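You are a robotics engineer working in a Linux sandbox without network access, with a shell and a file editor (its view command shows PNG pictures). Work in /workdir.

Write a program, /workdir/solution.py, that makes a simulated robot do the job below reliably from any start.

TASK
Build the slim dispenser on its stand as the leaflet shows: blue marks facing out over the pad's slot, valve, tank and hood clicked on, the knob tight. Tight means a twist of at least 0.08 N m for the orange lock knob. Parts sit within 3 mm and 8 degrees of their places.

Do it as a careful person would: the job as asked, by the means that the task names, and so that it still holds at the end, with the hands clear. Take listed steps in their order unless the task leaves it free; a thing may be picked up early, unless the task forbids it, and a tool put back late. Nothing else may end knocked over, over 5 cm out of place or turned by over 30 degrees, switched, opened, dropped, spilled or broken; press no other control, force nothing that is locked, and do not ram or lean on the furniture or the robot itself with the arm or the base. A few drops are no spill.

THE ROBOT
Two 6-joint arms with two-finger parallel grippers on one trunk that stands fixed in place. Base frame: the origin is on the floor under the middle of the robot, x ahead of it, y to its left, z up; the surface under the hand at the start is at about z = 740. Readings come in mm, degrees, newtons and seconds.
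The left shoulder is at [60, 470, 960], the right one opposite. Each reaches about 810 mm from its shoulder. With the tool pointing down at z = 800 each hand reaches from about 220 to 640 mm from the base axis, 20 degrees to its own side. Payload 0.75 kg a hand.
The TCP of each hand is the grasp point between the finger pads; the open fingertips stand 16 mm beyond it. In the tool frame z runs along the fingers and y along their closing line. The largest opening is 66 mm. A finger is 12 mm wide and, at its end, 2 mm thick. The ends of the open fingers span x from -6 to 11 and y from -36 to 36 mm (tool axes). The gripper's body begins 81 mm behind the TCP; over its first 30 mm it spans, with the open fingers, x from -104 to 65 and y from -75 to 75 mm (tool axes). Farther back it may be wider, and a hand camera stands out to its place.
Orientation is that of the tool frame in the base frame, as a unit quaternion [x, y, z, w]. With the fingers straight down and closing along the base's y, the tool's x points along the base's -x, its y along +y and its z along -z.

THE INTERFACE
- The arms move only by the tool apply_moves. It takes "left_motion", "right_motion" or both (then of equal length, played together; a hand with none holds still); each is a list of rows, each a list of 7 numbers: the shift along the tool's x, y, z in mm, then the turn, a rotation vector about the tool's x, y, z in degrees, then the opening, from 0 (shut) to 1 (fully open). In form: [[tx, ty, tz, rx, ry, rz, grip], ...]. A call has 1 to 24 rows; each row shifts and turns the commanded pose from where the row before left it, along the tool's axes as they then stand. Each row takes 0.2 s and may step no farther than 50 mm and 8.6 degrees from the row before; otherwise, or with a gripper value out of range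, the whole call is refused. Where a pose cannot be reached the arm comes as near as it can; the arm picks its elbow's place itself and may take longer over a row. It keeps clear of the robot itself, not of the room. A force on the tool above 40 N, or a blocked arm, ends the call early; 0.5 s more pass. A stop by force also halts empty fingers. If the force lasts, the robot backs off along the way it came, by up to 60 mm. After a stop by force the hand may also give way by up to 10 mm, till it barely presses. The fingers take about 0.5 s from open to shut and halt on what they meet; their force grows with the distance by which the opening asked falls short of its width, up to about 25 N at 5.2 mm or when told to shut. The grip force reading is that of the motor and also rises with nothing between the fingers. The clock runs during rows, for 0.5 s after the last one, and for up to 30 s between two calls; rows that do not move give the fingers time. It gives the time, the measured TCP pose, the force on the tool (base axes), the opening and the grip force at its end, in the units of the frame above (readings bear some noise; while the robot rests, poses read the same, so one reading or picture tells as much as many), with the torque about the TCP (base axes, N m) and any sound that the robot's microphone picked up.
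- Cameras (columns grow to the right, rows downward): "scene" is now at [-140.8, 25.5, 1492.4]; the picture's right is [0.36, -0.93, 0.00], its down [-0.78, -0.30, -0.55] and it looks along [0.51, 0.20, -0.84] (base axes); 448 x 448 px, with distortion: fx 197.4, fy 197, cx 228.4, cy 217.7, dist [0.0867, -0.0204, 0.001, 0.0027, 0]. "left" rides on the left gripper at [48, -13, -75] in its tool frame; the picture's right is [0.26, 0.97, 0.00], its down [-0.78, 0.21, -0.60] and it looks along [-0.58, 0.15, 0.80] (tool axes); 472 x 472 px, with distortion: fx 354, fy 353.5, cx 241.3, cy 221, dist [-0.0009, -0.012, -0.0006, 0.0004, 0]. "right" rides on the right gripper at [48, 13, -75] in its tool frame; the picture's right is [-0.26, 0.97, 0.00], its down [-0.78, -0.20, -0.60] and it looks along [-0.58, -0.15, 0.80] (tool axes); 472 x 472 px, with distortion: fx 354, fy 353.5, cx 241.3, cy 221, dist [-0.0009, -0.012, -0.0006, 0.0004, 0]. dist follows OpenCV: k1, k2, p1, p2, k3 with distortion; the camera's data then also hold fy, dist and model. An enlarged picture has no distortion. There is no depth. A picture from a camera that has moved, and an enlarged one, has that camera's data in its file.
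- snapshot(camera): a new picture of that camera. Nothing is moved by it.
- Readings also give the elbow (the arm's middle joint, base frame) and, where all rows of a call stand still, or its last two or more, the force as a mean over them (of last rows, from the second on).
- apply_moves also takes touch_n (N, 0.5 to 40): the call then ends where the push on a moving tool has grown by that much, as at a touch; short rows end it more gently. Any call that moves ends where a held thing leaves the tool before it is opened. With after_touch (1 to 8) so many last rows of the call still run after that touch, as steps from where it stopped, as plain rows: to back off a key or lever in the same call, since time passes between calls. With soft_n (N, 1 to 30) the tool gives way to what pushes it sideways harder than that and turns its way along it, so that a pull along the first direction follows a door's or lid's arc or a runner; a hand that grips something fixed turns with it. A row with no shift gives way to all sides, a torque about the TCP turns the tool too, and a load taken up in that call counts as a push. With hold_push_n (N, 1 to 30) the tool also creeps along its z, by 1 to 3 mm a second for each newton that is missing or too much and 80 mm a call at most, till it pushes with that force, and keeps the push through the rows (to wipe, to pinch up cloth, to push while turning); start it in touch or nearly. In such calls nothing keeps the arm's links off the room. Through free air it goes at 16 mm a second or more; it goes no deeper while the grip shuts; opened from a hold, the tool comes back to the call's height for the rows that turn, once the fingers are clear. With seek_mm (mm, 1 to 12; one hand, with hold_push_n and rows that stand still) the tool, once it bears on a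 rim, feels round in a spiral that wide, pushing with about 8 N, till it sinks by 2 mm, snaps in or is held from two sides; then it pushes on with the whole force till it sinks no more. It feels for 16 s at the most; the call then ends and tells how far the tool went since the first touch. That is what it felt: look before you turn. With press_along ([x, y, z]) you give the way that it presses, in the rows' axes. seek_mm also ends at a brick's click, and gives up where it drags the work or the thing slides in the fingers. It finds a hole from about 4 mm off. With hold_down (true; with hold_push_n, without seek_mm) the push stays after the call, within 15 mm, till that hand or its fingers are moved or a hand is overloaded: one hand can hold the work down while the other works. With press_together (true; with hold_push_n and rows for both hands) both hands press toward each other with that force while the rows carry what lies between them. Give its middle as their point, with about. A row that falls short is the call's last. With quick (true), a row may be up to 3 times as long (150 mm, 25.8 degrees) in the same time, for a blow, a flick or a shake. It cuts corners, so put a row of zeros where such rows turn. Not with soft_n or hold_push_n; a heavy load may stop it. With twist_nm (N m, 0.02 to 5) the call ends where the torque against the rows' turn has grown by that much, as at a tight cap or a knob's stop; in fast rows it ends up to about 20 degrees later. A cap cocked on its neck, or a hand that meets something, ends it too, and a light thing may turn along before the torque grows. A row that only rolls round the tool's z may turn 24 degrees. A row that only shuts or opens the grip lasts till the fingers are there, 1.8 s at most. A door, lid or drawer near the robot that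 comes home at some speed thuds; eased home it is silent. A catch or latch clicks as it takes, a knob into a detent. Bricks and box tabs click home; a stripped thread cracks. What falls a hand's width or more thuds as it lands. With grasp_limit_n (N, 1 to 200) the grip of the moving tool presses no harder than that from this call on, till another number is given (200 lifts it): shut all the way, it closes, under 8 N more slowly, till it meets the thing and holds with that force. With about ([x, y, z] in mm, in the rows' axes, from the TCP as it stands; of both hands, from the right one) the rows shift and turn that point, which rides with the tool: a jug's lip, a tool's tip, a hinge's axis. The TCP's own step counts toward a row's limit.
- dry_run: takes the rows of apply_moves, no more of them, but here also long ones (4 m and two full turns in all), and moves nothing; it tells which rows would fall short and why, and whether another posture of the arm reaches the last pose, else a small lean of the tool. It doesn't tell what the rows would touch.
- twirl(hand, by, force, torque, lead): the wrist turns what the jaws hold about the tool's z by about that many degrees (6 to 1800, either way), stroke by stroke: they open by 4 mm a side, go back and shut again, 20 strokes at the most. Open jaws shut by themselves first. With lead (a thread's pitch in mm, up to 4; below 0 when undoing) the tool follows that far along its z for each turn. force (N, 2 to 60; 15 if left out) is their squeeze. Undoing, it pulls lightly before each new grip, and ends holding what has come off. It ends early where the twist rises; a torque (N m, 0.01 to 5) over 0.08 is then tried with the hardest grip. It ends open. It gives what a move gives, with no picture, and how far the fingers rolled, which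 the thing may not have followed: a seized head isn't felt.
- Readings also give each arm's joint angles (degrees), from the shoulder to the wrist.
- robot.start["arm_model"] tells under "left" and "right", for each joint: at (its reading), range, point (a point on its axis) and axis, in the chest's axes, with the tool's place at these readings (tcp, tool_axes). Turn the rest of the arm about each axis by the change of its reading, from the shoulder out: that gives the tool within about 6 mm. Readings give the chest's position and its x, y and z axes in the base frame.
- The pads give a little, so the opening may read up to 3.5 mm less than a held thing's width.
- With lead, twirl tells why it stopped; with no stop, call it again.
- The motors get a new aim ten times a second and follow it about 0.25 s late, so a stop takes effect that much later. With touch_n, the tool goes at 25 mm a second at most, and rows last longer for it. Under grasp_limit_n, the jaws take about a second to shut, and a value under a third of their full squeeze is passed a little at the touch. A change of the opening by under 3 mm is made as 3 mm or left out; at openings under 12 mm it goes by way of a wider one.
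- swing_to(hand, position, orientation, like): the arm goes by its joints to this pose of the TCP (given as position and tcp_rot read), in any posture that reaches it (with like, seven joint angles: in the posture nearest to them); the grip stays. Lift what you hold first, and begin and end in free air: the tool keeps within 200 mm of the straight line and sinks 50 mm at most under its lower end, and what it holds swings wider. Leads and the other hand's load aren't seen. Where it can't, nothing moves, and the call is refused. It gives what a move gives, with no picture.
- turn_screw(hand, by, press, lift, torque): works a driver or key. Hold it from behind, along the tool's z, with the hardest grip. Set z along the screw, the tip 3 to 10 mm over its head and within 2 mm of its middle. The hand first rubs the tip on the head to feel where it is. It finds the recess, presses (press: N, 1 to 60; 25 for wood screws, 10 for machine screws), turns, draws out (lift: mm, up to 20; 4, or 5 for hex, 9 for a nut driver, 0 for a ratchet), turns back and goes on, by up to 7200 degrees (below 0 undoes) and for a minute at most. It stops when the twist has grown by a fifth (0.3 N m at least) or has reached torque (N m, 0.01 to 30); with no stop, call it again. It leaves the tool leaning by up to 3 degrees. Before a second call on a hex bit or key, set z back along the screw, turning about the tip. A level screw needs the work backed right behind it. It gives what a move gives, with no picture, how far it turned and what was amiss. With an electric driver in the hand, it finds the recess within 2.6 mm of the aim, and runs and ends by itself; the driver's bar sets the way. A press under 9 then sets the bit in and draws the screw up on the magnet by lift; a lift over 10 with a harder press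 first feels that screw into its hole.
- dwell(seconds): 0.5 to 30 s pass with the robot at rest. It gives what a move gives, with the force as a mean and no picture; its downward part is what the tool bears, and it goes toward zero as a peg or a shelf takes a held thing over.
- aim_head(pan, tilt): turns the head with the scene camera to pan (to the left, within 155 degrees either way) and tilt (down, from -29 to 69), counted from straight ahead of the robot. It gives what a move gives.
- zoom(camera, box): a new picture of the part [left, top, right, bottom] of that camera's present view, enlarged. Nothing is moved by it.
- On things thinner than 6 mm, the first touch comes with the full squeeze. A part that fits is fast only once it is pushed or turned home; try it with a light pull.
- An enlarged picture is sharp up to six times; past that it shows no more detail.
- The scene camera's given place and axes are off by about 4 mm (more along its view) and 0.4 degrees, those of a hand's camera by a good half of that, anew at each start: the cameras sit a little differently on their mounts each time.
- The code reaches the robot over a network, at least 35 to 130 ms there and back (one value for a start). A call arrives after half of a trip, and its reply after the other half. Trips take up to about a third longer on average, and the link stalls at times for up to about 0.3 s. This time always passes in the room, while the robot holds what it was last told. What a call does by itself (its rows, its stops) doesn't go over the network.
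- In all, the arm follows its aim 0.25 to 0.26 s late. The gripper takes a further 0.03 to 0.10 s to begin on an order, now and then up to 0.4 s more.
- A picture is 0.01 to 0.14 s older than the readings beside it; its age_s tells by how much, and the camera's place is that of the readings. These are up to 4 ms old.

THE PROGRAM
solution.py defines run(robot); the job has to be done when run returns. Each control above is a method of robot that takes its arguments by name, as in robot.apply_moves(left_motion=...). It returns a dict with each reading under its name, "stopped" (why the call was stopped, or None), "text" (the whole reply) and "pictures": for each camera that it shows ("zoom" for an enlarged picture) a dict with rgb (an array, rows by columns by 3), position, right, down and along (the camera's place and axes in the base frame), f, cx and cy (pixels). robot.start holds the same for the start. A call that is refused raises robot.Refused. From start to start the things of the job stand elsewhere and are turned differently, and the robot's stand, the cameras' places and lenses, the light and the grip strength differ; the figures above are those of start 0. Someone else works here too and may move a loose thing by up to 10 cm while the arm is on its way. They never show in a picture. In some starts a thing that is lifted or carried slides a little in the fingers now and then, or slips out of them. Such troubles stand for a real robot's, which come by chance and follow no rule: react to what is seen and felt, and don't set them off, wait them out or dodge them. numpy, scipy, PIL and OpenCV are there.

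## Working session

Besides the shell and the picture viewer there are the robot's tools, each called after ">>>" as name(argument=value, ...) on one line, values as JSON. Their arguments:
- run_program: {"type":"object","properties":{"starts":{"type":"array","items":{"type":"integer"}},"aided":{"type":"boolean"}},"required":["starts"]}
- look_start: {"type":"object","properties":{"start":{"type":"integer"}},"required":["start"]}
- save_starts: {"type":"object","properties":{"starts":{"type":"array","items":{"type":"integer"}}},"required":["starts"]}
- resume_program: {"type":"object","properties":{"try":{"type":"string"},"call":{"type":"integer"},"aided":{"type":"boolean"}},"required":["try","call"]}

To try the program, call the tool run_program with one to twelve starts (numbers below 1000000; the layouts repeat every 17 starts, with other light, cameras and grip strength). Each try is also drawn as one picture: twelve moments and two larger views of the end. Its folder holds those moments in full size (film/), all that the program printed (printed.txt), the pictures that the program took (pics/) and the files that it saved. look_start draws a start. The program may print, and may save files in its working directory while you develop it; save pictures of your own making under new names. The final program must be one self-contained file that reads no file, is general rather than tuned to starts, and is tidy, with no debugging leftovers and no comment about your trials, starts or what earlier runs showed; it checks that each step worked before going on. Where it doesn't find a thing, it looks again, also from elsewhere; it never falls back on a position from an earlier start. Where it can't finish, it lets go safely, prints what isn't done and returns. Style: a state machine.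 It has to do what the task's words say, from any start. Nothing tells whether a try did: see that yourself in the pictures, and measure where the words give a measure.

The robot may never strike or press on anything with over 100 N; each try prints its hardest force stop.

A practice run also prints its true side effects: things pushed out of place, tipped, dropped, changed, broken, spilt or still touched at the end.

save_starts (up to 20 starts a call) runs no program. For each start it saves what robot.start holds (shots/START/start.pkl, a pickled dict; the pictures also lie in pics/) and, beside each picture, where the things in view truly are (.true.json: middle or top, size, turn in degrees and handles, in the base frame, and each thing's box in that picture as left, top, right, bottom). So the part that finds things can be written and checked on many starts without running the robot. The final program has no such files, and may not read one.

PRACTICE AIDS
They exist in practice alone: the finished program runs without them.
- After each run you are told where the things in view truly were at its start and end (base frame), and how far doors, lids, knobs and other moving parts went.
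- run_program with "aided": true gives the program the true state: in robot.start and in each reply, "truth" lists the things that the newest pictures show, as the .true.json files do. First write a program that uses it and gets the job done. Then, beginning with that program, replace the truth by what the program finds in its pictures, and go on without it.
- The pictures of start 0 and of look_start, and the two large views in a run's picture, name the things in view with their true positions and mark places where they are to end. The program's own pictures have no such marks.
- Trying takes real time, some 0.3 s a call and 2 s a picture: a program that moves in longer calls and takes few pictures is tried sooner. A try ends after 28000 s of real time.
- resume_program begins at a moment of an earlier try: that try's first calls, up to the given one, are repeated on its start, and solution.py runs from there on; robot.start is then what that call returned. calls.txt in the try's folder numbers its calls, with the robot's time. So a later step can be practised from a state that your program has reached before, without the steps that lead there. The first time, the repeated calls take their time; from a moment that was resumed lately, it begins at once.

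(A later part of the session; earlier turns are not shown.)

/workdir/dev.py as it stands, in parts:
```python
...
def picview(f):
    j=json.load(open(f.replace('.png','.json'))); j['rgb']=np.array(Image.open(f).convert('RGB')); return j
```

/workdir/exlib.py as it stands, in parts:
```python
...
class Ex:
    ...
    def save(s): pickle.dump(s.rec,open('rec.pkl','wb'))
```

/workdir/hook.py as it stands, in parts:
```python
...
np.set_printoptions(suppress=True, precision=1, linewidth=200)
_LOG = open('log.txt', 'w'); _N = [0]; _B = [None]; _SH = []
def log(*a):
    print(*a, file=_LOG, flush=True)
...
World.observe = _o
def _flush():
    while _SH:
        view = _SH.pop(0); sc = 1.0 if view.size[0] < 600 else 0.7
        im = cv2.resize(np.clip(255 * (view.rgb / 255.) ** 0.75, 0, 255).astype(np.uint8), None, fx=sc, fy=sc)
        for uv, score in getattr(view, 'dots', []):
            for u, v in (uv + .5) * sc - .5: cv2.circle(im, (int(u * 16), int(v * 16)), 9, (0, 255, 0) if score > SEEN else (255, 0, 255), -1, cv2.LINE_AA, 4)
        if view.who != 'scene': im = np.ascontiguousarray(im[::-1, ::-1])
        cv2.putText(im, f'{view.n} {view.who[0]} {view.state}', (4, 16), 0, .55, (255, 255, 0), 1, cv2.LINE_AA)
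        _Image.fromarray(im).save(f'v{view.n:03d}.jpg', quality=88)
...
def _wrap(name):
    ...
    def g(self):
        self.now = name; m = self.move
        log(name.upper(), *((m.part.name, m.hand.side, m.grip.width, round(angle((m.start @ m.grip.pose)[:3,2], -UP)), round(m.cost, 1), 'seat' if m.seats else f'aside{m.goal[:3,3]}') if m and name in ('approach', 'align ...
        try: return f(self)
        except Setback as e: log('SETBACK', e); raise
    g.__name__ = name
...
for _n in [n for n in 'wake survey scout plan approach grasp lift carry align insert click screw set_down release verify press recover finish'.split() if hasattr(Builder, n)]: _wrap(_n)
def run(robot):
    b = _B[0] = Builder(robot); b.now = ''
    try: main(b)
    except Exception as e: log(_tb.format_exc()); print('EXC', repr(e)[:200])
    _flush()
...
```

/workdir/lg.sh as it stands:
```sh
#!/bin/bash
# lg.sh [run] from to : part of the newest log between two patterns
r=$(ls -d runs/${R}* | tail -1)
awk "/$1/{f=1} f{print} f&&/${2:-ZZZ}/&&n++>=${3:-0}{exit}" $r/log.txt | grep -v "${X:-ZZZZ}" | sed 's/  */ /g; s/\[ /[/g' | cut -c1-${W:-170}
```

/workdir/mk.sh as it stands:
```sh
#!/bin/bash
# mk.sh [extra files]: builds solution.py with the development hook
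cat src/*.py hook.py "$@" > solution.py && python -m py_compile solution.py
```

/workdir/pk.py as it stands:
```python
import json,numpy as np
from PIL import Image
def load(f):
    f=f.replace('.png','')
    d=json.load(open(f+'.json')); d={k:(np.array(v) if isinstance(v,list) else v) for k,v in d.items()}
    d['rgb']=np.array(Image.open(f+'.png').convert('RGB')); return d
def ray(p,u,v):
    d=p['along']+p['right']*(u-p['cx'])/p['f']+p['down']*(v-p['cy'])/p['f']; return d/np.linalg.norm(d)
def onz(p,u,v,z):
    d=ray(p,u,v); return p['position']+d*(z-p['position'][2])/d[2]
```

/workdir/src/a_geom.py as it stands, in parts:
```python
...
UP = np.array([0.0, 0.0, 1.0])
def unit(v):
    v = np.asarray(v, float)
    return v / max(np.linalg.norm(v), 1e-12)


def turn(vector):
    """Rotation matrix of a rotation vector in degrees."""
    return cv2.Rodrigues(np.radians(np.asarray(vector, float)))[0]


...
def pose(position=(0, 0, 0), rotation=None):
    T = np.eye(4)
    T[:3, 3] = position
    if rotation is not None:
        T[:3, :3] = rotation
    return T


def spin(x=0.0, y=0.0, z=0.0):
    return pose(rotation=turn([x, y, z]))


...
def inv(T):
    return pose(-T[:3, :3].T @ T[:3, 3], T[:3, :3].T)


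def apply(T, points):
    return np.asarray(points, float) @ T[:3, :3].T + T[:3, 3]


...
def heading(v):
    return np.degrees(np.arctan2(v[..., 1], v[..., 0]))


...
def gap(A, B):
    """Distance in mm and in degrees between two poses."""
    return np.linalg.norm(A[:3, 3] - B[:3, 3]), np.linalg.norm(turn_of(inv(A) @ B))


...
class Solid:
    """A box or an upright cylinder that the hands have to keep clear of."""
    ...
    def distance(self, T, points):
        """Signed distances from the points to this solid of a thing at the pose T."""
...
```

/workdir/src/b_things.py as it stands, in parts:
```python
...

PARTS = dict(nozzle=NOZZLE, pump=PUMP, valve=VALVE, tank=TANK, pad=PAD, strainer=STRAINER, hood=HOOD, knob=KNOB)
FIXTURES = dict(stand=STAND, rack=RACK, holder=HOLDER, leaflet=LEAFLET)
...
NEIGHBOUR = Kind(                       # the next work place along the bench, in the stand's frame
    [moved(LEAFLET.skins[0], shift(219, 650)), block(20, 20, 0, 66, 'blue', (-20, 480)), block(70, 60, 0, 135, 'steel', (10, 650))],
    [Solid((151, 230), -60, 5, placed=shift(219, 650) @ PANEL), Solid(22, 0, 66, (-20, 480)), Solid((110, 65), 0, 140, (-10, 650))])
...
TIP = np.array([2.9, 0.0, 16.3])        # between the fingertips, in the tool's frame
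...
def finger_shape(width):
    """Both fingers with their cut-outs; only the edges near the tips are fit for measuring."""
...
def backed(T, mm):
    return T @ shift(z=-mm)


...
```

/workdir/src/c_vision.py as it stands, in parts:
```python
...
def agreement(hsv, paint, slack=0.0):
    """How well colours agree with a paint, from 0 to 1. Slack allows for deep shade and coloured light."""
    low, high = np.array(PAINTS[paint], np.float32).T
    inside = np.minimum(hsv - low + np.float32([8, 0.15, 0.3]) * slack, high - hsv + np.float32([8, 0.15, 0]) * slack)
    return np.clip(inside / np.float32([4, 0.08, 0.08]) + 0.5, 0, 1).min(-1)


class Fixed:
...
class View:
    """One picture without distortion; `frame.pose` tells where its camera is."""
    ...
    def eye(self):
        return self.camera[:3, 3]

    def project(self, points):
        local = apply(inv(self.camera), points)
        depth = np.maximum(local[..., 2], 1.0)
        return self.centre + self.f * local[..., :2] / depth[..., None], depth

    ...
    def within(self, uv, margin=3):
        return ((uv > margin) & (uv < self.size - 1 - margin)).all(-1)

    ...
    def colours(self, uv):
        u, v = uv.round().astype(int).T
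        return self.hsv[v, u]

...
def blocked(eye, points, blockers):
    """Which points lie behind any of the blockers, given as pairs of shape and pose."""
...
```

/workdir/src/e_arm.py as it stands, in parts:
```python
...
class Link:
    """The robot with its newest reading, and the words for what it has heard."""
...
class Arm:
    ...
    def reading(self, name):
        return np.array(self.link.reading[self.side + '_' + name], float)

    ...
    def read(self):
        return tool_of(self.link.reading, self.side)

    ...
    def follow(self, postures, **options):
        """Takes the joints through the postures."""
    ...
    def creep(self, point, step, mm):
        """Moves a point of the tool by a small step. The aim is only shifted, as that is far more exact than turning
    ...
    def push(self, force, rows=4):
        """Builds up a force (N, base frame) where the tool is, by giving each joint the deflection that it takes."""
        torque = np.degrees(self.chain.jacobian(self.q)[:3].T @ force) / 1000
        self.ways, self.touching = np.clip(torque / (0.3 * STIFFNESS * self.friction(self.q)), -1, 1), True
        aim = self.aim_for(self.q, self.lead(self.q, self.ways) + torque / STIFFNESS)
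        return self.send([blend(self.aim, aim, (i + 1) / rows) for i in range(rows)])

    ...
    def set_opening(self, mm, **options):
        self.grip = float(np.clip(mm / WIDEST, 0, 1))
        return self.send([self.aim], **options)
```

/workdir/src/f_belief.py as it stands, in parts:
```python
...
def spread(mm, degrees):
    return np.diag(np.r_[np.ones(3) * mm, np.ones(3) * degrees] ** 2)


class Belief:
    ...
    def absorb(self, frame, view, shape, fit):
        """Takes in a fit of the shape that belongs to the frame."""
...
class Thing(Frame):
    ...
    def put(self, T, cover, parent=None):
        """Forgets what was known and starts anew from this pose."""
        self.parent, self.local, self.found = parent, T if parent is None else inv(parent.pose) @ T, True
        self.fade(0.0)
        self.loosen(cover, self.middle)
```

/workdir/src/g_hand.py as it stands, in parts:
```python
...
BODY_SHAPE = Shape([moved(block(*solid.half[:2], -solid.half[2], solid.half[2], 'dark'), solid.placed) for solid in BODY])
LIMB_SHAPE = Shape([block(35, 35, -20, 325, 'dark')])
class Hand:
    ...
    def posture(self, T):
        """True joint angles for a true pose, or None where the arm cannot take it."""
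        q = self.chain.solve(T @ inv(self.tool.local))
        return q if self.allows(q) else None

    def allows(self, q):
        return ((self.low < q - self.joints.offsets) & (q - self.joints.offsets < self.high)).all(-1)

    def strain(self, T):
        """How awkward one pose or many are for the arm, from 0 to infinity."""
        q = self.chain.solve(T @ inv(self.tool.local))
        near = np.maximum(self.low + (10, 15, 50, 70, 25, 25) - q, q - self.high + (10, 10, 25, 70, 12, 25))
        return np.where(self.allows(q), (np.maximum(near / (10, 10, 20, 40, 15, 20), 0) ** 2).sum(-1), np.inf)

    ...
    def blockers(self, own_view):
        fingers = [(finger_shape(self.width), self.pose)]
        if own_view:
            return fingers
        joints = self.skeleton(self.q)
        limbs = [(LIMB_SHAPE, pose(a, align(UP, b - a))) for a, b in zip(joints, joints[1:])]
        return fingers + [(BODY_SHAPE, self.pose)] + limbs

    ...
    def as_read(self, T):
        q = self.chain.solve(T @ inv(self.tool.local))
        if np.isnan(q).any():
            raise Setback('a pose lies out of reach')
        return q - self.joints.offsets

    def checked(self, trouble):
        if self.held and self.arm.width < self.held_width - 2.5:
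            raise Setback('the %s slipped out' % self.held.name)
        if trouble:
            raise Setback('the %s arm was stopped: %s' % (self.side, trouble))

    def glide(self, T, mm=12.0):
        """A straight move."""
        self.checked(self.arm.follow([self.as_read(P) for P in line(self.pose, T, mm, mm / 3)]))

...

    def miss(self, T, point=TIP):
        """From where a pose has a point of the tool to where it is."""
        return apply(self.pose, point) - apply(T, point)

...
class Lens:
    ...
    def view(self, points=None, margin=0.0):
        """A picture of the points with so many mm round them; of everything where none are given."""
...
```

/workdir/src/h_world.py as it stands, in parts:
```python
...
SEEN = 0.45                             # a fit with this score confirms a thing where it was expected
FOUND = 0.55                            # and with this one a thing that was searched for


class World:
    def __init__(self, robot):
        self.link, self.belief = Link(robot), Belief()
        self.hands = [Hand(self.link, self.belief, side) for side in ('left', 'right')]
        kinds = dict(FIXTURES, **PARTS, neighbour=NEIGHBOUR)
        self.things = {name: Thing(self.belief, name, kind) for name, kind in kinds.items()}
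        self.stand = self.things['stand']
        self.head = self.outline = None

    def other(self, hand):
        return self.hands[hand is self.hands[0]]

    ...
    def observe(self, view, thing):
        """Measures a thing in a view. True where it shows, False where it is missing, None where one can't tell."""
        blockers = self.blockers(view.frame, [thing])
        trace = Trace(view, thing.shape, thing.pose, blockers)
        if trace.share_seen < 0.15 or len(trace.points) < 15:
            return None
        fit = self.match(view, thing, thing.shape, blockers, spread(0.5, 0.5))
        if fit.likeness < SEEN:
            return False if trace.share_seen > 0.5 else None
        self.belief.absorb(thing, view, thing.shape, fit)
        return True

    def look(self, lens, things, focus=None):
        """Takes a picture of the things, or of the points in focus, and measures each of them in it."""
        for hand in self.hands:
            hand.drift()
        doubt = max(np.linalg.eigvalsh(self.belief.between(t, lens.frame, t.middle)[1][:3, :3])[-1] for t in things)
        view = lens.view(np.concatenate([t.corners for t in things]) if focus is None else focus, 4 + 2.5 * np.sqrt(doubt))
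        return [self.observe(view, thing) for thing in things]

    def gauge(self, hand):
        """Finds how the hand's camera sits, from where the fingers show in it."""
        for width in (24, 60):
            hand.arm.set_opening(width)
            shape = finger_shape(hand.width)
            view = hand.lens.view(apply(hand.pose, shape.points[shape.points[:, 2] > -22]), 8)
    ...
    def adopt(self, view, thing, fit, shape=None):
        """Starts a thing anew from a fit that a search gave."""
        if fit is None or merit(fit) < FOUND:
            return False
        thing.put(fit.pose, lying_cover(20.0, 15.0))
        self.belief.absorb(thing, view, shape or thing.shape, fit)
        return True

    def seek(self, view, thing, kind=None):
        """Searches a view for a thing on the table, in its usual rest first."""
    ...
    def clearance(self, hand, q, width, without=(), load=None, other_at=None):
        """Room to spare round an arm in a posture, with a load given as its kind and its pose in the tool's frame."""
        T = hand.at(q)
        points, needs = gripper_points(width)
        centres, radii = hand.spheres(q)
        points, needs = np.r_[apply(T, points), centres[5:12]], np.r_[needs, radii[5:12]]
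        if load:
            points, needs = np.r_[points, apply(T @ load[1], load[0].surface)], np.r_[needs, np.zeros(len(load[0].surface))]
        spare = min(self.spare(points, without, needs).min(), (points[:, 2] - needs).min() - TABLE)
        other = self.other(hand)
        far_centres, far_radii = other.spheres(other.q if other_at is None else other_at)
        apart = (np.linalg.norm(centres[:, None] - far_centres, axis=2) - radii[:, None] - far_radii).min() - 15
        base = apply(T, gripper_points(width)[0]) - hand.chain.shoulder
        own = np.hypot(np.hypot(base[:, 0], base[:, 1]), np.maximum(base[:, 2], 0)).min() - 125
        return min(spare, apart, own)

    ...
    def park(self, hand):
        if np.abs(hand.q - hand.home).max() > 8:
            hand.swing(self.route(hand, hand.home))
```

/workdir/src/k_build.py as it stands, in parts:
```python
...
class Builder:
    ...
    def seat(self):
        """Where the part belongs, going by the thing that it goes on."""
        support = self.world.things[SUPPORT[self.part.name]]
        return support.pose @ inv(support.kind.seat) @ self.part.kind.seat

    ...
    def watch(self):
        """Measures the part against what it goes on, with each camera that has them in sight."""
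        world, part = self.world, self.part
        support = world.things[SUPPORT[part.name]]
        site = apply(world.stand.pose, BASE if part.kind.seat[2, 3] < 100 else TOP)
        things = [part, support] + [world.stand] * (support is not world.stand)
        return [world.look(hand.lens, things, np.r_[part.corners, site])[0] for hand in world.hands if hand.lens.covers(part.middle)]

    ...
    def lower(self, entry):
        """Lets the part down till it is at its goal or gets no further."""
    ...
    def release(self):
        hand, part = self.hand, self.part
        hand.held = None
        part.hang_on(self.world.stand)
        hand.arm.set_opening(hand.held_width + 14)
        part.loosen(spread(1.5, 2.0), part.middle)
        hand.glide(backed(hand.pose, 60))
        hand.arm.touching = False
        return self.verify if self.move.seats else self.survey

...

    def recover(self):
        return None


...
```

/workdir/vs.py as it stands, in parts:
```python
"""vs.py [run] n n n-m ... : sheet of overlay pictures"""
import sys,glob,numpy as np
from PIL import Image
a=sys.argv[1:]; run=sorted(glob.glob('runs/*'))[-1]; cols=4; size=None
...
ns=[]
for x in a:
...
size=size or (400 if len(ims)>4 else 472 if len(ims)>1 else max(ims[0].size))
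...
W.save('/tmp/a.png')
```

```bash
cd /workdir && X=" stand " R=020 ./lg.sh "APPROACH tank" SURVEY | cut -c1-170 | tail -22;  python vs.py 020 81-83 c3 s420; cp /tmp/a.png /tmp/b.png; python vs.py 021 80-82 c3 s420; python -c "
from PIL import Image
a,b=Image.open('/tmp/b.png'),Image.open('/tmp/a.png');W=Image.new('RGB',(a.size[0],a.size[1]*2));W.paste(a,(0,0));W.paste(b,(0,a.size[1]));W.save('/tmp/a.png')"
```

```text
 t205 l3 at[372.4 340.9 787.2] lag[-3.1 3.2 -4.3 1. 0.6 -0.3] F[0.2 -0.6 1.1] w66.0 
 80 True tank s=0.69 p=0.87 v=0.59 d=[0. -0.5 0.3 -0.4 0.2 0.1] at[338.8 260.2 768. ]
 t206 l1 at[371.7 339. 785.6] lag[-3.6 3.3 -4.5 1. 0.6 -0.3] F[0.9 0.3 0.3] w66.0 
 t207 l1 at[371.5 338.5 785.4] lag[-3.4 3.8 -4.3 1.2 0.5 -0.5] F[1.1 0.8 4.5] w58.1 
 81 True tank s=0.61 p=1.00 v=0.60 d=[-2.1 -0.2 -2.2 2.1 0.6 -1.5] at[336.7 260.1 765.9] inhand[0.5 0.3 0.6] [-1.7 -1.8 0.4]
LIFT cpu26
 t209 l5 at[372.1 337.7 819.6] lag[4.6 3.2 4.5 0.9 -0.9 -0.2] F[-0.4 -0.3 -2.2] w58.1 
 82 True tank s=0.60 p=1.00 v=0.60 d=[-0.2 -0. -0.1 0.1 0.2 -0.1] at[337.3 259.1 799.5] inhand[0.5 0.3 0.7] [-1.9 -1.8 0.3]
CARRY cpu26
 t216 l24 at[305.9 259.7 933.7] lag[-0.8 0.2 -0.7 0.7 -0.4 -0.3] F[2.9 -0.7 -1.5] w58.1 
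 t217 l1 at[303.5 257.7 935.8] lag[-1. 0.8 -0.6 0.7 -0.5 -0.1] F[2.3 0.2 -1.9] w58.1 
 83 True tank s=0.56 p=1.00 v=0.60 d=[-0.2 -0.1 -0.1 -0.3 0.3 0.2] at[307.5 239.5 850.6] inhand[0.2 0.2 -0.2] [0.1 -0.2 -0.4]
SET_DOWN tank left 59.6 35 4.5 aside[-110. 155. -0.4] cpu27
 t218 l4 at[304.4 257.3 914.5] lag[-0.9 3.1 -5.5 0.9 0.4 0.2] F[0. 0. 0.2] w58.1 
 t220 l2 at[303.7 258.8 907.8] lag[-0.1 3.1 -4.8 0.9 0.4 0.3] F[0.8 -1.2 0.3] w58.1 
 t221 l2 at[304.9 258.8 902.5] lag[-0.5 2.9 -5.5 0.8 0.5 0. ] F[0.5 1. 0.1] w58.1 
 t222 l2 at[306.9 256.9 901.2] lag[-4.5 2.8 -9.5 1.6 0.7 -0.6] F[0. 3.6 7. ] w58.1 
 t223 l2 at[305.9 258.4 900.8] lag[-6.1 5.1 -12.8 2.1 1.2 -0.7] F[0.6 2.7 10.9] w58.1 
RELEASE cpu27
 t224 l1 at[304.5 258.9 899.5] lag[-4.7 4.6 -11.5 1.9 1.5 -0.5] F[-0.2 0.4 7.4] w66.0 
 t226 l6 at[291.8 306.4 934.1] lag[3.7 2.3 2. 0.8 -0.4 -0.1] F[0. -0.5 -2. ] w66.0 
SURVEY cpu27
```

View /tmp/a.png

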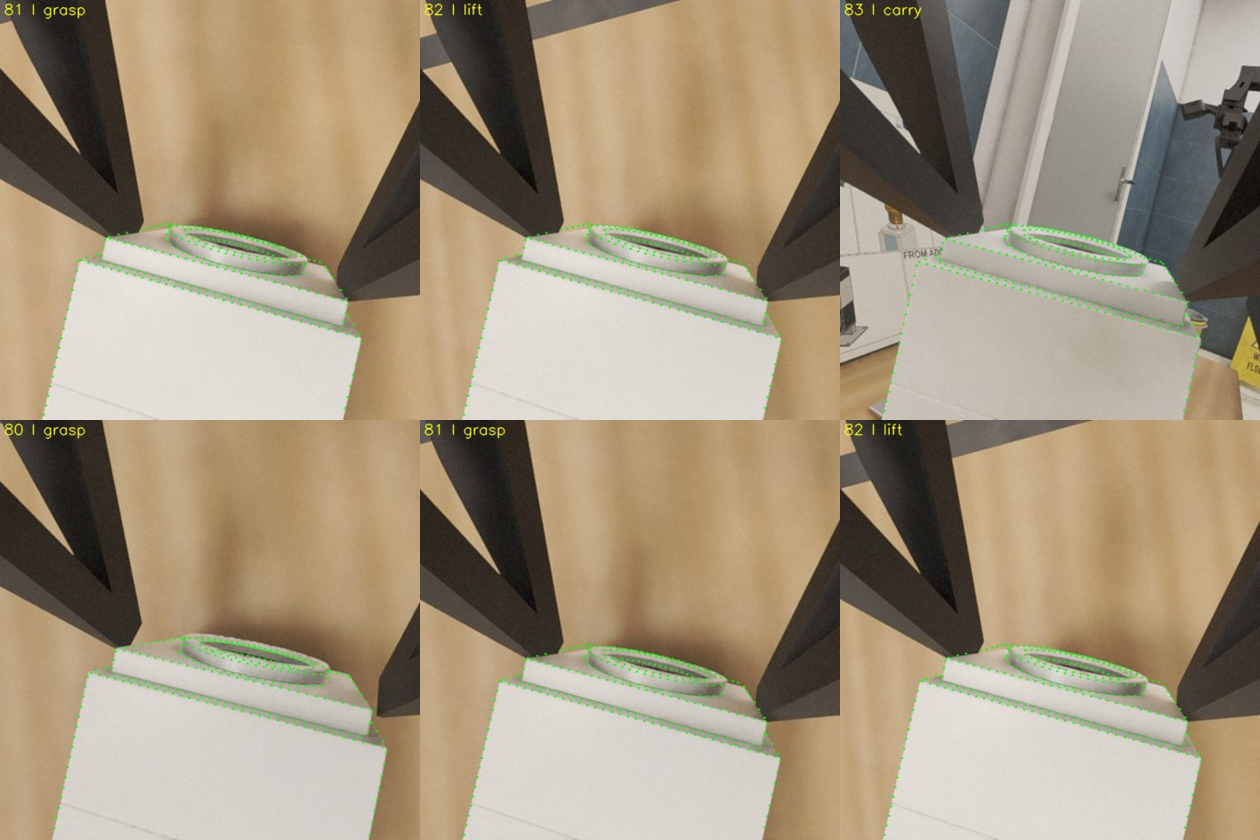

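```bash
cd /workdir && ls runs/021*/film; tail -4 runs/021*/calls.txt; python - <<'EOF'
import glob
from PIL import Image
fs=sorted(glob.glob('/workdir/runs/021*/film/*'))
ims=[Image.open(f).convert('RGB') for f in fs[-3:]]
print([i.size for i in ims])
W=Image.new('RGB',(sum(i.size[0] for i in ims),max(i.size[1] for i in ims)));x=0
for i in ims: W.paste(i,(x,0)); x+=i.size[0]
W.save('/tmp/a.png')
EOF
```

```text
00_0s.png
01_19s.png
02_30s.png
03_51s.png
04_72s.png
05_84s.png
06_105s.png
07_117s.png
08_142s.png
09_170s.png
10_194s.png
11_217s.png
197 208.2 s zoom
198 209.9 s apply_moves
199 210.0 s zoom
200 216.5 s apply_moves
[(640, 400), (640, 400), (640, 400)]
```

View /tmp/a.png

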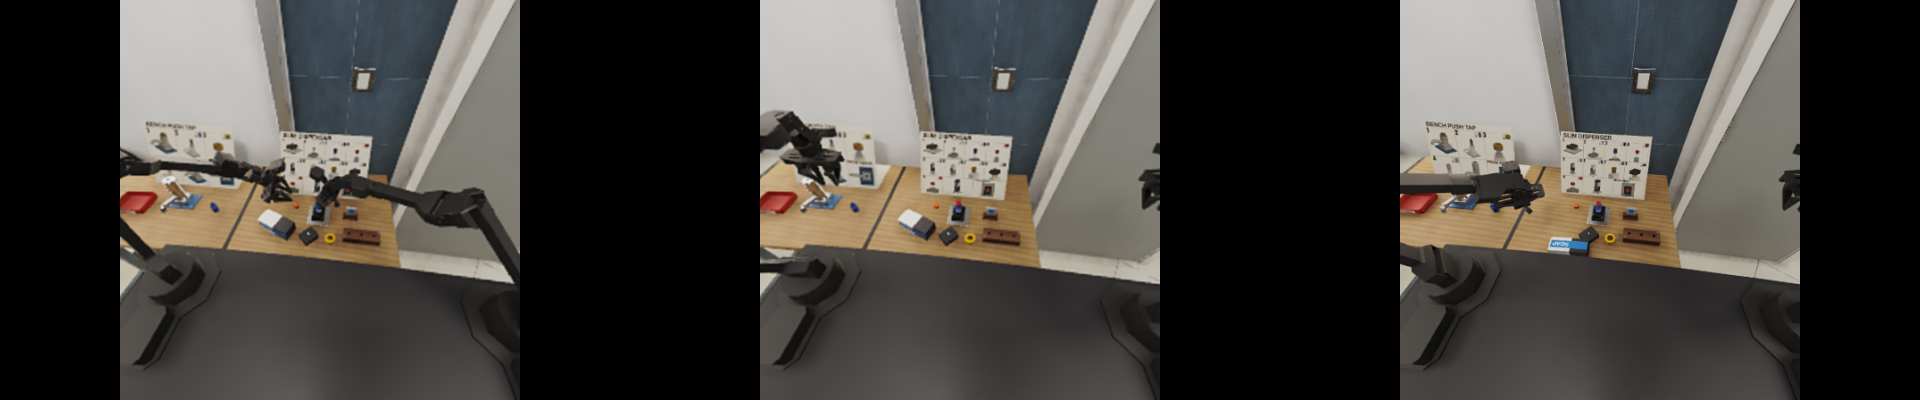

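```bash
cd /workdir && python - <<'EOF'
p='/workdir/hook.py'; s=open(p).read()
s=s.replace('''def run(robot):
''','''import pickle as _pk
_REC = []; _Z = [0]
_zoom = Link.zoom
def _z(self, *a): _Z[0] += 1; return _zoom(self, *a)
Link.zoom = _z
_m4 = World.match
def _m5(self, view, frame, shape, blockers, doubt):
    fit = _m4(self, view, frame, shape, blockers, doubt)
    if getattr(view, 'who', 'scene') != 'scene' and hasattr(frame, 'name'):
        names = {id(t.shape): n for n, t in self.things.items()}; names[id(BODY_SHAPE)] = 'BODY'; names[id(LIMB_SHAPE)] = 'LIMB'
        names.update({id(finger_shape(h.width)): h.width for h in self.hands})
        _REC.append(dict(z=_Z[0] - 1, n=view.n, name=frame.name, camera=view.camera, T=fit.pose, like=fit.likeness, seen=fit.share_seen, state=view.state, blockers=[(names[id(s)], T) for s, T in blockers]))
    return fit
World.match = _m5
def run(robot):
''').replace('''    _flush()
def main''','''    _flush(); _pk.dump(_REC, open('fits.pkl', 'wb'))
def main''')
open(p,'w').write(s)
p='/workdir/src/h_world.py'; s=open(p).read()
s=s.replace('''        return min(spare, apart, own)''','''        return min(spare, apart, own, (TRUNK.distance(np.eye(4), points) - needs).min())''')
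s=s.replace('''FOUND = 0.55  ''','''TRUNK = Solid((200, 700), 0, 835, (-50, 0))
FOUND = 0.55  ''') if False else s.replace('''

class World:''','''TRUNK = Solid((200, 700), 0, 835, (-50, 0))


class World:''',1).replace("searched for\nTRUNK","searched for\nTRUNK")
open(p,'w').write(s)
EOF
sed -n 1,12p src/h_world.py
cat >> dev.py <<'EOF'
def fits(run,name,states=None):
    run=sorted(glob.glob('/workdir/runs/'+run+'*'))[-1]; fs=sorted(glob.glob(run+'/pics/*zoom*.png'),key=lambda f:int(os.path.basename(f).split('_')[0])); out=[]
    K={**PARTS,**FIXTURES,'neighbour':NEIGHBOUR}
    for r in pickle.load(open(run+'/fits.pkl','rb')):
        if r['name']==name and (states is None or r['state'] in states):
            v=View(picview(fs[r['z']]),Fixed(r['camera'])); v.n=r['n']; v.like=r['like']
            v.blockers=[(BODY_SHAPE if n=='BODY' else LIMB_SHAPE if n=='LIMB' else K[n].shape if isinstance(n,str) else finger_shape(n),T) for n,T in r['blockers']]
            out.append([v,r['T']])
    return out
EOF
cat > x2.py <<'EOF'
def main(b):
    b.todo=['tank','pad','strainer','hood','knob']
    st=b.wake
    while st and not (st==b.insert and b.todo[0]=='knob'): st=st()
EOF
./mk.sh x2.py
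```

```text
# --------------------------------------------------------------------------- the bench as the robot knows it

SEEN = 0.45                             # a fit with this score confirms a thing where it was expected
FOUND = 0.55                            # and with this one a thing that was searched for
TRUNK = Solid((200, 700), 0, 835, (-50, 0))


class World:
    def __init__(self, robot):
        self.link, self.belief = Link(robot), Belief()
```

>>> run_program(starts=[4,9], aided=true)

```text
start 4: the program ran to its end; ended at 27 s after 23 calls; force stops 0; side effects: none; picture: runs/022_start4/film.png
truly, at the start (base frame, mm): white nozzle middle [330.0, -211.0, 760.0], turned 49.0 degrees; blue pump middle [325.0, -100.0, 784.0], turned -90.0 degrees; grey push pad middle [435.0, -55.0, 775.0], turned -90.0 degrees; yellow strainer middle [293.0, 27.0, 758.0], turned -18.0 degrees; red valve middle [325.0, -150.0, 776.0], turned -90.0 degrees; dispenser tank body middle [340.0, 264.0, 768.0], turned 67.0 degrees; tank hood middle [306.0, 119.0, 757.0], turned 44.0 degrees; orange lock knob middle [465.0, 206.0, 747.0], turned -160.0 degrees; dispenser leaflet middle [639.0, 90.0, 873.0], turned -90.0 degrees
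truly, at the end (base frame, mm): white nozzle middle [330.0, -211.0, 760.0], turned 49.0 degrees; blue pump middle [325.0, -100.0, 784.0], turned -90.0 degrees; grey push pad middle [435.0, -55.0, 775.0], turned -90.0 degrees; yellow strainer middle [293.0, 27.0, 758.0], turned -18.0 degrees; red valve middle [325.0, -150.0, 776.0], turned -90.0 degrees; dispenser tank body middle [415.0, 307.0, 768.0], turned 71.0 degrees; tank hood middle [306.0, 119.0, 757.0], turned 44.0 degrees; orange lock knob middle [465.0, 206.0, 747.0], turned -160.0 degrees; blue cartridge middle [400.0, 570.0, 772.0], turned -90.0 degrees; dispenser leaflet middle [639.0, 90.0, 873.0], turned -90.0 degrees; chrome push cap middle [440.0, 740.0, 861.0], turned -90.0 degrees
EXC Setback('the tank is not where it was')

start 9: the program ran to its end; ended at 26 s after 23 calls; force stops 0; side effects: none; picture: runs/022_start9/film.png
truly, at the start (base frame, mm): white nozzle middle [439.0, -43.0, 760.0], turned -172.0 degrees; blue pump middle [375.0, -150.0, 784.0], turned -90.0 degrees; grey push pad middle [485.0, -105.0, 775.0], turned -90.0 degrees; yellow strainer middle [313.0, -133.0, 758.0], turned -160.0 degrees; red valve middle [375.0, -200.0, 776.0], turned -90.0 degrees; dispenser tank body middle [320.0, 21.0, 768.0], turned -67.0 degrees; tank hood middle [427.0, 175.0, 757.0], turned 107.0 degrees; orange lock knob middle [347.0, 181.0, 747.0], turned 20.0 degrees; dispenser leaflet middle [654.0, -47.0, 873.0], turned -88.0 degrees
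truly, at the end (base frame, mm): white nozzle middle [439.0, -43.0, 760.0], turned -172.0 degrees; blue pump middle [375.0, -150.0, 784.0], turned -90.0 degrees; yellow strainer middle [313.0, -133.0, 758.0], turned -160.0 degrees; red valve middle [375.0, -200.0, 776.0], turned -90.0 degrees; dispenser tank body middle [342.0, 63.0, 768.0], turned -61.0 degrees; tank hood middle [427.0, 175.0, 757.0], turned 107.0 degrees; orange lock knob middle [347.0, 181.0, 747.0], turned 20.0 degrees; dispenser leaflet middle [654.0, -47.0, 873.0], turned -88.0 degrees; blue cartridge middle [450.0, 520.0, 772.0], turned -90.0 degrees; chrome push cap middle [490.0, 690.0, 861.0], turned -90.0 degrees
EXC Setback('the tank is not where it was')
```

```bash
cd /workdir && python - <<'EOF'
p='/workdir/src/k_build.py'; s=open(p).read()
s=s.replace('''    def recover(self):
        return None
''','''    # ----------------------------------------------------------------------- setbacks

    def recover(self):
        """Carries on with a part that is still in the fingers; else backs the hands off and looks at everything anew."""
        world = self.world
        for hand in world.hands:
            if hand.held and hand.width < hand.held_width - 2.5:
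                hand.held.found, hand.held = False, None
            if hand.held:
                world.park(world.other(hand))
                return self.lift
            if hand.arm.touching or world.clearance(hand, hand.q, hand.width) < 10:
                hand.arm.set_opening(self.move.grip.opening)
                hand.withdraw()
        return self.survey
''')
s=s.replace('''        hand.glide(backed(hand.pose, 60))
        hand.arm.touching = False
''','''        hand.withdraw()
''')
open(p,'w').write(s)
p='/workdir/src/g_hand.py'; s=open(p).read()
s=s.replace('''    def miss(self, T, point=TIP):''','''    def withdraw(self):
        """Backs the tool off along its z, as far as the arm allows."""
        ends = [backed(self.pose, mm) for mm in (60, 45, 30, 15)]
        self.glide(next((T for T in ends if self.posture(T) is not None), self.pose))
        self.arm.touching = False

    def miss(self, T, point=TIP):''')
open(p,'w').write(s)

p='/workdir/src/b_things.py'; s=open(p).read()
s=s.replace('''PARTS = dict(''','''MARKS = dict(                           # points on the blue marks, which look along -x
    tank=np.array([(-33, y, z) for y in (-13, 13) for z in range(10, 140, 15)]),
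    pad=np.array([(-7, y, 46 + z) for y in (-6, 0, 6) for z in (-6, 0, 6)]))
PARTS = dict(''')
open(p,'w').write(s)

p='/workdir/src/h_world.py'; s=open(p).read()
s=s.replace('''        self.belief.absorb(thing, view, thing.shape, fit)
        return True

    def look(''','''        self.belief.absorb(thing, view, thing.shape, fit)
        self.check_mark(view, thing, blockers)
        return True

    def check_mark(self, view, thing, blockers):
        """Turns the idea of a thing round where its blue mark proves to be on the other side."""
        blue = []
        for T in (thing.pose, thing.pose @ spin(z=180)) if thing.name in MARKS else ():
            points = apply(T, MARKS[thing.name])
            uv = view.project(points)[0]
            seen = view.within(uv) & ~blocked(view.eye, points, blockers) & (unit(points[0] - view.eye) @ T[:3, 0] > 0.12)
            blue.append(agreement(view.colours(uv[seen]), 'blue', 1.0).mean() if seen.sum() > 4 else np.nan)
        if blue and (blue[0] < 0.1 or blue[1] > 0.6):
            thing.put(thing.pose @ spin(z=180), spread(2.0, 2.0), thing.parent)

    def look(''')
s=s.replace('''        self.belief.absorb(thing, view, shape or thing.shape, fit)
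        return True
''','''        self.belief.absorb(thing, view, shape or thing.shape, fit)
        self.check_mark(view, thing, self.blockers(view.frame, [thing]))
        return True
''')
open(p,'w').write(s)
p='/workdir/hook.py'; s=open(p).read()
s=s.replace('''        except Setback as e: log('SETBACK', e); raise''','''        except (Setback, self.refusal) as e: log('SETBACK', e); _SB.append(f'{name}:{str(e)[:60]}'); raise''')
s=s.replace("_SH = []","_SH = []; _SB = []")
s=s.replace('''    _flush(); _pk''','''    if _SB: print('SETBACKS', *_SB, sep=' | ')
    _flush(); _pk''')
s+='''
class _Stop(BaseException): pass
def until(b, name, part):
    f = getattr(Builder, name)
    def g(self):
        if self.todo[0] == part: raise _Stop
        return f(self)
    setattr(Builder, name, g)
    try: b.run()
    except _Stop: pass
    setattr(Builder, name, f)
_cm = World.check_mark
def _cm2(self, view, th, bl):
    T = th.pose; _cm(self, view, th, bl)
    if gap(T, th.pose)[1] > 90: log('      FLIPPED', th.name)
World.check_mark = _cm2
'''
open(p,'w').write(s)
EOF
cat > x2.py <<'EOF'
def main(b):
    b.todo=['tank','pad','strainer','hood','knob']
    until(b,'insert','knob')
EOF
./mk.sh x2.py
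cat > st.sh <<'EOF'
#!/bin/bash
# st.sh run: the sequence of states in one line
for r in runs/$1*; do echo -n "$r: "; grep "^\(APPROACH\|ALIGN\|SET_DOWN\|SETBACK\|SCOUT\|RECOVER\|Trace\)\|FLIPPED" $r/log.txt | sed 's/ cpu.*//; s/aside.*/aside/; s/APPROACH/A/; s/ALIGN [a-z]*/=>/; s/SET_DOWN [a-z]*/v/; s/left/L/; s/right/R/; s/ seat//' | cut -c1-70 | tr '\n' ';'; echo; done
EOF
chmod +x st.sh
```

```text
(no output)
```

>>> run_program(starts=[4,9], aided=true)

```text
start 4: the program ran to its end; ended at 344 s after 314 calls; force stops 0; side effects: sd knob is still touched; picture: runs/023_start4/film.png
truly, at the start (base frame, mm): white nozzle middle [330.0, -211.0, 760.0], turned 49.0 degrees; blue pump middle [325.0, -100.0, 784.0], turned -90.0 degrees; grey push pad middle [435.0, -55.0, 775.0], turned -90.0 degrees; yellow strainer middle [293.0, 27.0, 758.0], turned -18.0 degrees; red valve middle [325.0, -150.0, 776.0], turned -90.0 degrees; dispenser tank body middle [340.0, 264.0, 768.0], turned 67.0 degrees; tank hood middle [306.0, 119.0, 757.0], turned 44.0 degrees; orange lock knob middle [465.0, 206.0, 747.0], turned -160.0 degrees; dispenser leaflet middle [639.0, 90.0, 873.0], turned -90.0 degrees
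truly, at the end (base frame, mm): white nozzle middle [330.0, -211.0, 760.0], turned 49.0 degrees; blue pump middle [325.0, -100.0, 784.0], turned -90.0 degrees; grey push pad middle [379.0, 90.0, 807.0], turned -91.0 degrees; yellow strainer middle [420.0, 90.0, 919.0], turned -107.0 degrees; red valve middle [325.0, -150.0, 776.0], turned -90.0 degrees; dispenser tank body middle [420.0, 90.0, 852.0], turned -90.0 degrees; tank hood middle [420.0, 90.0, 935.0], turned 90.0 degrees; orange lock knob middle [420.0, 89.0, 962.0], turned -74.0 degrees; dispenser leaflet middle [639.0, 90.0, 873.0], turned -90.0 degrees; light switch rocker middle [785.0, -50.0, 1193.0], turned to 7.0 degrees (shut -7.0, open 7.0)
truly, parts that move: light switch rocker turns from -7 (shut) to 7 (open) degrees: 7 at the start, 7 to 7 on the way, 7 at the end

start 9: the program ran to its end; ended at 275 s after 265 calls; force stops 0; side effects: sd knob is still touched; picture: runs/023_start9/film.png
truly, at the start (base frame, mm): white nozzle middle [439.0, -43.0, 760.0], turned -172.0 degrees; blue pump middle [375.0, -150.0, 784.0], turned -90.0 degrees; grey push pad middle [485.0, -105.0, 775.0], turned -90.0 degrees; yellow strainer middle [313.0, -133.0, 758.0], turned -160.0 degrees; red valve middle [375.0, -200.0, 776.0], turned -90.0 degrees; dispenser tank body middle [320.0, 21.0, 768.0], turned -67.0 degrees; tank hood middle [427.0, 175.0, 757.0], turned 107.0 degrees; orange lock knob middle [347.0, 181.0, 747.0], turned 20.0 degrees; dispenser leaflet middle [654.0, -47.0, 873.0], turned -88.0 degrees
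truly, at the end (base frame, mm): white nozzle middle [439.0, -43.0, 760.0], turned -172.0 degrees; blue pump middle [375.0, -150.0, 784.0], turned -90.0 degrees; grey push pad middle [428.0, 40.0, 807.0], turned -91.0 degrees; red valve middle [375.0, -200.0, 776.0], turned -90.0 degrees; dispenser tank body middle [470.0, 40.0, 852.0], turned -91.0 degrees; tank hood middle [470.0, 40.0, 935.0], turned 90.0 degrees; orange lock knob middle [470.0, 40.0, 961.0], turned 102.0 degrees; dispenser leaflet middle [654.0, -47.0, 873.0], turned -88.0 degrees; light switch rocker middle [835.0, -100.0, 1193.0], turned to 7.0 degrees (shut -7.0, open 7.0)
truly, parts that move: light switch rocker turns from -7 (shut) to 7 (open) degrees: 7 at the start, 7 to 7 on the way, 7 at the end
```

```bash
cd /workdir && ./st.sh 023
```

```text
runs/023_start4: A tank L 59 35 7.1 aside;v L 59.8 34 4.5 aside;A tank L 56 25 0.0;=> L 56.9 25 0.0;A pad L 46 35 4.8;=> L 46.3 35 1.3;A strainer L 40.6 25 0.0;=> L 40.3 26 0.0;A hood L 56 15 4.7;=> L 56.5 15 0.6;A knob L 26.6 25 0.0;=> L 27.5 25 0.0;
runs/023_start9: A tank R 59 20 3.7;=> R 59.7 19 1.3;A pad R 46 35 2.3;=> R 46.3 34 2.7;A strainer L 40.6 35 0.4;=> L 41.1 36 0.1;A hood L 56 35 0.2;=> L 56.3 35 0.2;A knob L 26.6 25 0.1;=> L 27.3 25 0.1;
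```

```bash
cd /workdir && for s in 4 9; do R=023_start$s X=" stand \| tank " ./lg.sh "ALIGN hood" RELEASE | sed 's/lag\[[^]]*\]//; s/ d=\[[^]]*\]//; s/inhand.*//' | tail -14; done; R=023_start9 X=" stand " ./lg.sh "ALIGN knob" ZZZ | tail -6;  R=023_start9 ./lg.sh "APPROACH knob" ALIGN | grep knob | cut -c1-40
```

```text
INSERT cpu39
 t283 l2 at[414.3 90.7 945.6]  F[0.8 -2.1 4. ] w54.8 
 t284 l2 at[414.5 90.5 940.9]  F[0.4 0.4 5.2] w54.8 
 t285 l2 at[414.8 90.3 940.5]  F[-1.3 1.1 11.1] w54.8 
 105 True hood s=0.84 p=1.00 v=0.96 seat[0.6 0.1 0.3] [-1.2 1.2 179.8] 
 106 True hood s=0.79 p=0.92 v=0.57 seat[0.8 0.1 0.7] [-1.2 0.9 179.8] 
 t287 l4 at[414.6 90.4 940.4]  F[0. 0.2 15.5] w54.8 
 107 True hood s=0.84 p=1.00 v=0.96 seat[0.5 0.3 0.6] [-1.2 0.9 179.8] 
 108 True hood s=0.79 p=0.92 v=0.57 seat[0.5 0.3 0.7] [-1.2 0.7 179.8] 
 t289 l4 at[414.2 90.7 939.6]  F[1.5 -2.7 22. ] w54.8 heard: snap
 109 True hood s=0.84 p=1.00 v=0.96 seat[-0. 0.7 -0.1] [-0.8 0.5 179.9] 
 110 True hood s=0.77 p=0.92 v=0.57 seat[-0.1 0.6 -0.2] [-0.7 0.3 179.9] 
 t291 l4 at[414. 90.8 939.6]  F[2.4 -5.8 5.5] w54.8 
RELEASE cpu40
 t224 l4 at[462.8 39.5 944.7]  F[-2.5 0.9 15.6] w54.8 
 89 True hood s=0.66 p=1.00 v=1.00 seat[-0.1 -0.6 3.7] [0.9 -0.9 -0.8] 
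 90 True hood s=0.64 p=0.47 v=0.53 seat[0. -0.5 3.8] [0.9 -0.8 -0.8] 
 t226 l4 at[462.8 39. 943.9]  F[-0.4 -0.6 22.1] w54.8 
 91 True hood s=0.65 p=1.00 v=1.00 seat[-0. -0.8 3.1] [1.1 -0.7 -1. ] 
 92 True hood s=0.69 p=0.50 v=0.50 seat[-0.1 -0.5 3.4] [1.2 -0.6 -0.9] 
 t228 l4 at[462.5 38.6 941.9]  F[1.2 -0.5 27.5] w55.2 
 93 True hood s=0.65 p=1.00 v=1.00 seat[-0.5 -0.7 1.4] [1.5 -0.1 -1.2] 
 94 True hood s=0.70 p=0.65 v=0.51 seat[-0.3 -0.6 1.6] [1.4 -0.1 -1.2] 
 t230 l4 at[463.1 40.6 934.3]  F[-2.8 4.4 34. ] w55.0 heard: snap
 95 False hood s=0.37 p=1.00 v=1.00 seat[-0.5 1.5 -6.4] [1.1 1.6 -0.5] 
 96 None hood s=0.35 p=0.49 v=0.28 seat[-0.5 1.5 -6.4] [1.1 1.6 -0.5] 
 t232 l4 at[462.7 40.7 935.3]  F[-1.6 -0.6 6.6] w54.8 
RELEASE cpu33
 113 True hood s=0.68 p=0.57 v=1.00 d=[0.2 0. -0.1 -0.2 -0.3 -0.1] seat[-0. 0.1 -0. ] [0.3 0.1 -0.2]
 t274 l2 at[465.9 41.8 978.4] lag[2. 0.8 -4. 0.3 0.2 -0.1] F[0.6 -1. 1.1] w25.8 
 114 True knob s=0.84 p=1.00 v=0.99 d=[-0.6 0.5 0.6 -0.2 -0.2 -0.1] seat[-0.8 0.5 11.5] [0.2 0.1 83.2] inhand[-0.4 0.1 1.2] [-0.2 0.5 -0.4]
 114 True hood s=0.87 p=0.86 v=0.52 d=[-0. 0.2 -0.1 0.2 0.7 -0.2] seat[-0. 0.1 -0. ] [0.3 0.1 -0.2]
 115 True knob s=0.86 p=0.86 v=0.71 d=[0.5 -0.4 -0.2 0.4 0.1 0. ] seat[-0.7 0.2 11.4] [0.1 -0. 83.4] inhand[-0.5 0.2 1.3] [-0.3 0.5 -0.5]
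 115 True hood s=0.66 p=0.55 v=0.93 d=[-0.4 0.3 0.1 -0.1 -0.2 0.1] seat[-0.1 0.1 -0. ] [0.3 0.1 -0.2]
APPROACH knob left 26.6 25 0.1 seat cpu3
 100 True knob s=0.87 p=0.71 v=1.00 d=[-
 101 True knob s=0.79 p=0.52 v=1.00 d=[0
 102 True knob s=0.86 p=0.62 v=1.00 d=[-
 103 True knob s=0.86 p=0.62 v=1.00 d=[-
 104 True knob s=0.86 p=0.66 v=0.98 d=[-
 105 True knob s=0.83 p=0.60 v=0.98 d=[-
 106 True knob s=0.85 p=0.99 v=0.98 d=[-
 107 True knob s=0.83 p=1.00 v=0.98 d=[0
ALIGN knob left 27.3 25 0.1 seat cpu36
```

```bash
cd /workdir && python vs.py 023_start9 87-90 95 96 114 115 s350
```

```text
(no output)
```

View /tmp/a.png

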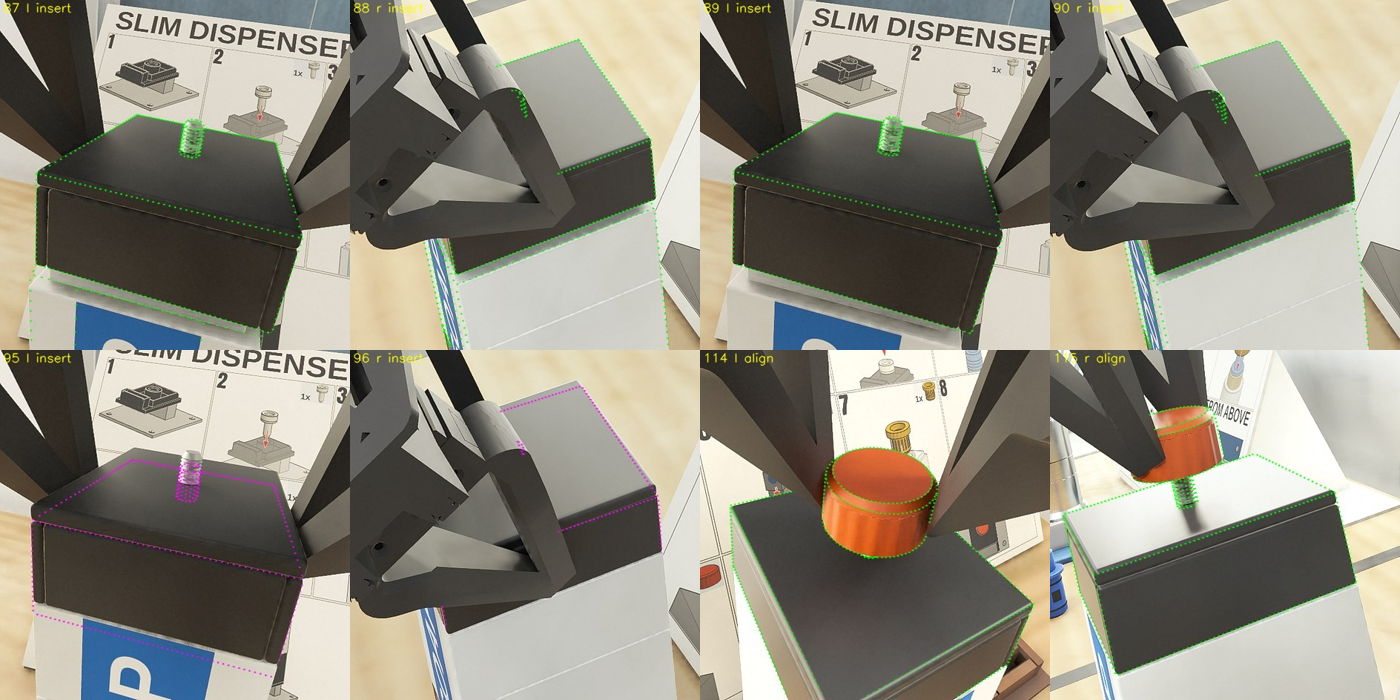

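```bash
cd /workdir
cat > x2.py <<'EOF'
def main(b):
    b.todo=['tank','hood','knob']
    until(b,'insert','knob')
    w,hand,knob=b.world,b.hand,b.part; b.now='screw'
    b.lower(10); b.watch(); hand.checked(hand.arm.push(-UP*3)); b.watch()
    w.park(w.other(hand))
    def at(a,G): 
        S=b.seat(); return pose(S[:3,3]+UP*G[1])@spin(z=a)@G[0]
    S=b.seat(); G=[pose(rotation=(knob.pose)[:3,:3]*0+turn([0,0,heading(knob.pose[:3,0])]))@inv(knob.local), b.miss()[2]]
    st={a:float(hand.strain(at(a,G))) for a in range(-180,181,10)}; log({a:round(s,1) for a,s in st.items()})
    ok=[a for a in st if st[a]<2.5 and abs(a)<=70]; lo,hi=min(ok),max(ok); a0=0
    for k in range(26):
        hand.checked(hand.arm.follow([hand.as_read(at(a,G)) for a in np.arange(a0-5,lo-1,-5)]))
        log('   STROKE',k,'moment',(hand.arm.reading('moment')*100).round(), 'miss',hand.miss(at(lo,G)))
        hand.held=None; knob.put(pose(S[:3,3]+UP*G[1]),spread(1.5,1.5),w.stand); hand.arm.set_opening(42)
        hand.arm.touching=False
        hand.checked(hand.arm.follow([hand.as_read(at(a,G)) for a in np.arange(lo+7,hi+1,7)]+[hand.as_read(at(hi,G))]))
        b.watch(); G[1]=knob.pose[2,3]-b.seat()[2,3]; log('   HEIGHT',round(G[1],2))
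        hand.creep(at(hi,G)); hand.arm.touching=True; hand.arm.set_opening(0); a0=hi
    hand.arm.set_opening(42); hand.withdraw()
EOF
./mk.sh x2.py
```

```text
(no output)
```

>>> run_program(starts=[9], aided=true)

```text
start 9: the program ran to its end; ended at 515 s after 338 calls; force stops 0; side effects: sd knob is still touched; picture: runs/024_start9/film.png
truly, at the start (base frame, mm): white nozzle middle [439.0, -43.0, 760.0], turned -172.0 degrees; blue pump middle [375.0, -150.0, 784.0], turned -90.0 degrees; grey push pad middle [485.0, -105.0, 775.0], turned -90.0 degrees; yellow strainer middle [313.0, -133.0, 758.0], turned -160.0 degrees; red valve middle [375.0, -200.0, 776.0], turned -90.0 degrees; dispenser tank body middle [320.0, 21.0, 768.0], turned -67.0 degrees; tank hood middle [427.0, 175.0, 757.0], turned 107.0 degrees; orange lock knob middle [347.0, 181.0, 747.0], turned 20.0 degrees; dispenser leaflet middle [654.0, -47.0, 873.0], turned -88.0 degrees
truly, at the end (base frame, mm): white nozzle middle [439.0, -43.0, 760.0], turned -172.0 degrees; blue pump middle [375.0, -150.0, 784.0], turned -90.0 degrees; grey push pad middle [485.0, -105.0, 775.0], turned -90.0 degrees; yellow strainer middle [313.0, -133.0, 758.0], turned -160.0 degrees; red valve middle [375.0, -200.0, 776.0], turned -90.0 degrees; dispenser tank body middle [465.0, 47.0, 856.0], turned -91.0 degrees; tank hood middle [460.0, 56.0, 939.0], turned 90.0 degrees; orange lock knob middle [459.0, 57.0, 954.0], turned 134.0 degrees; dispenser leaflet middle [654.0, -47.0, 873.0], turned -88.0 degrees; light switch rocker middle [835.0, -100.0, 1193.0], turned to 7.0 degrees (shut -7.0, open 7.0)
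truly, parts that move: light switch rocker turns from -7 (shut) to 7 (open) degrees: 7 at the start, 7 to 7 on the way, 7 at the end
EXC Setback('the left arm was stopped: stopped in row 13 (left hand): the held thing left the tool; the commanded pose is now the measured one')
SETBACKS | grasp:the fingers missed the tank
```

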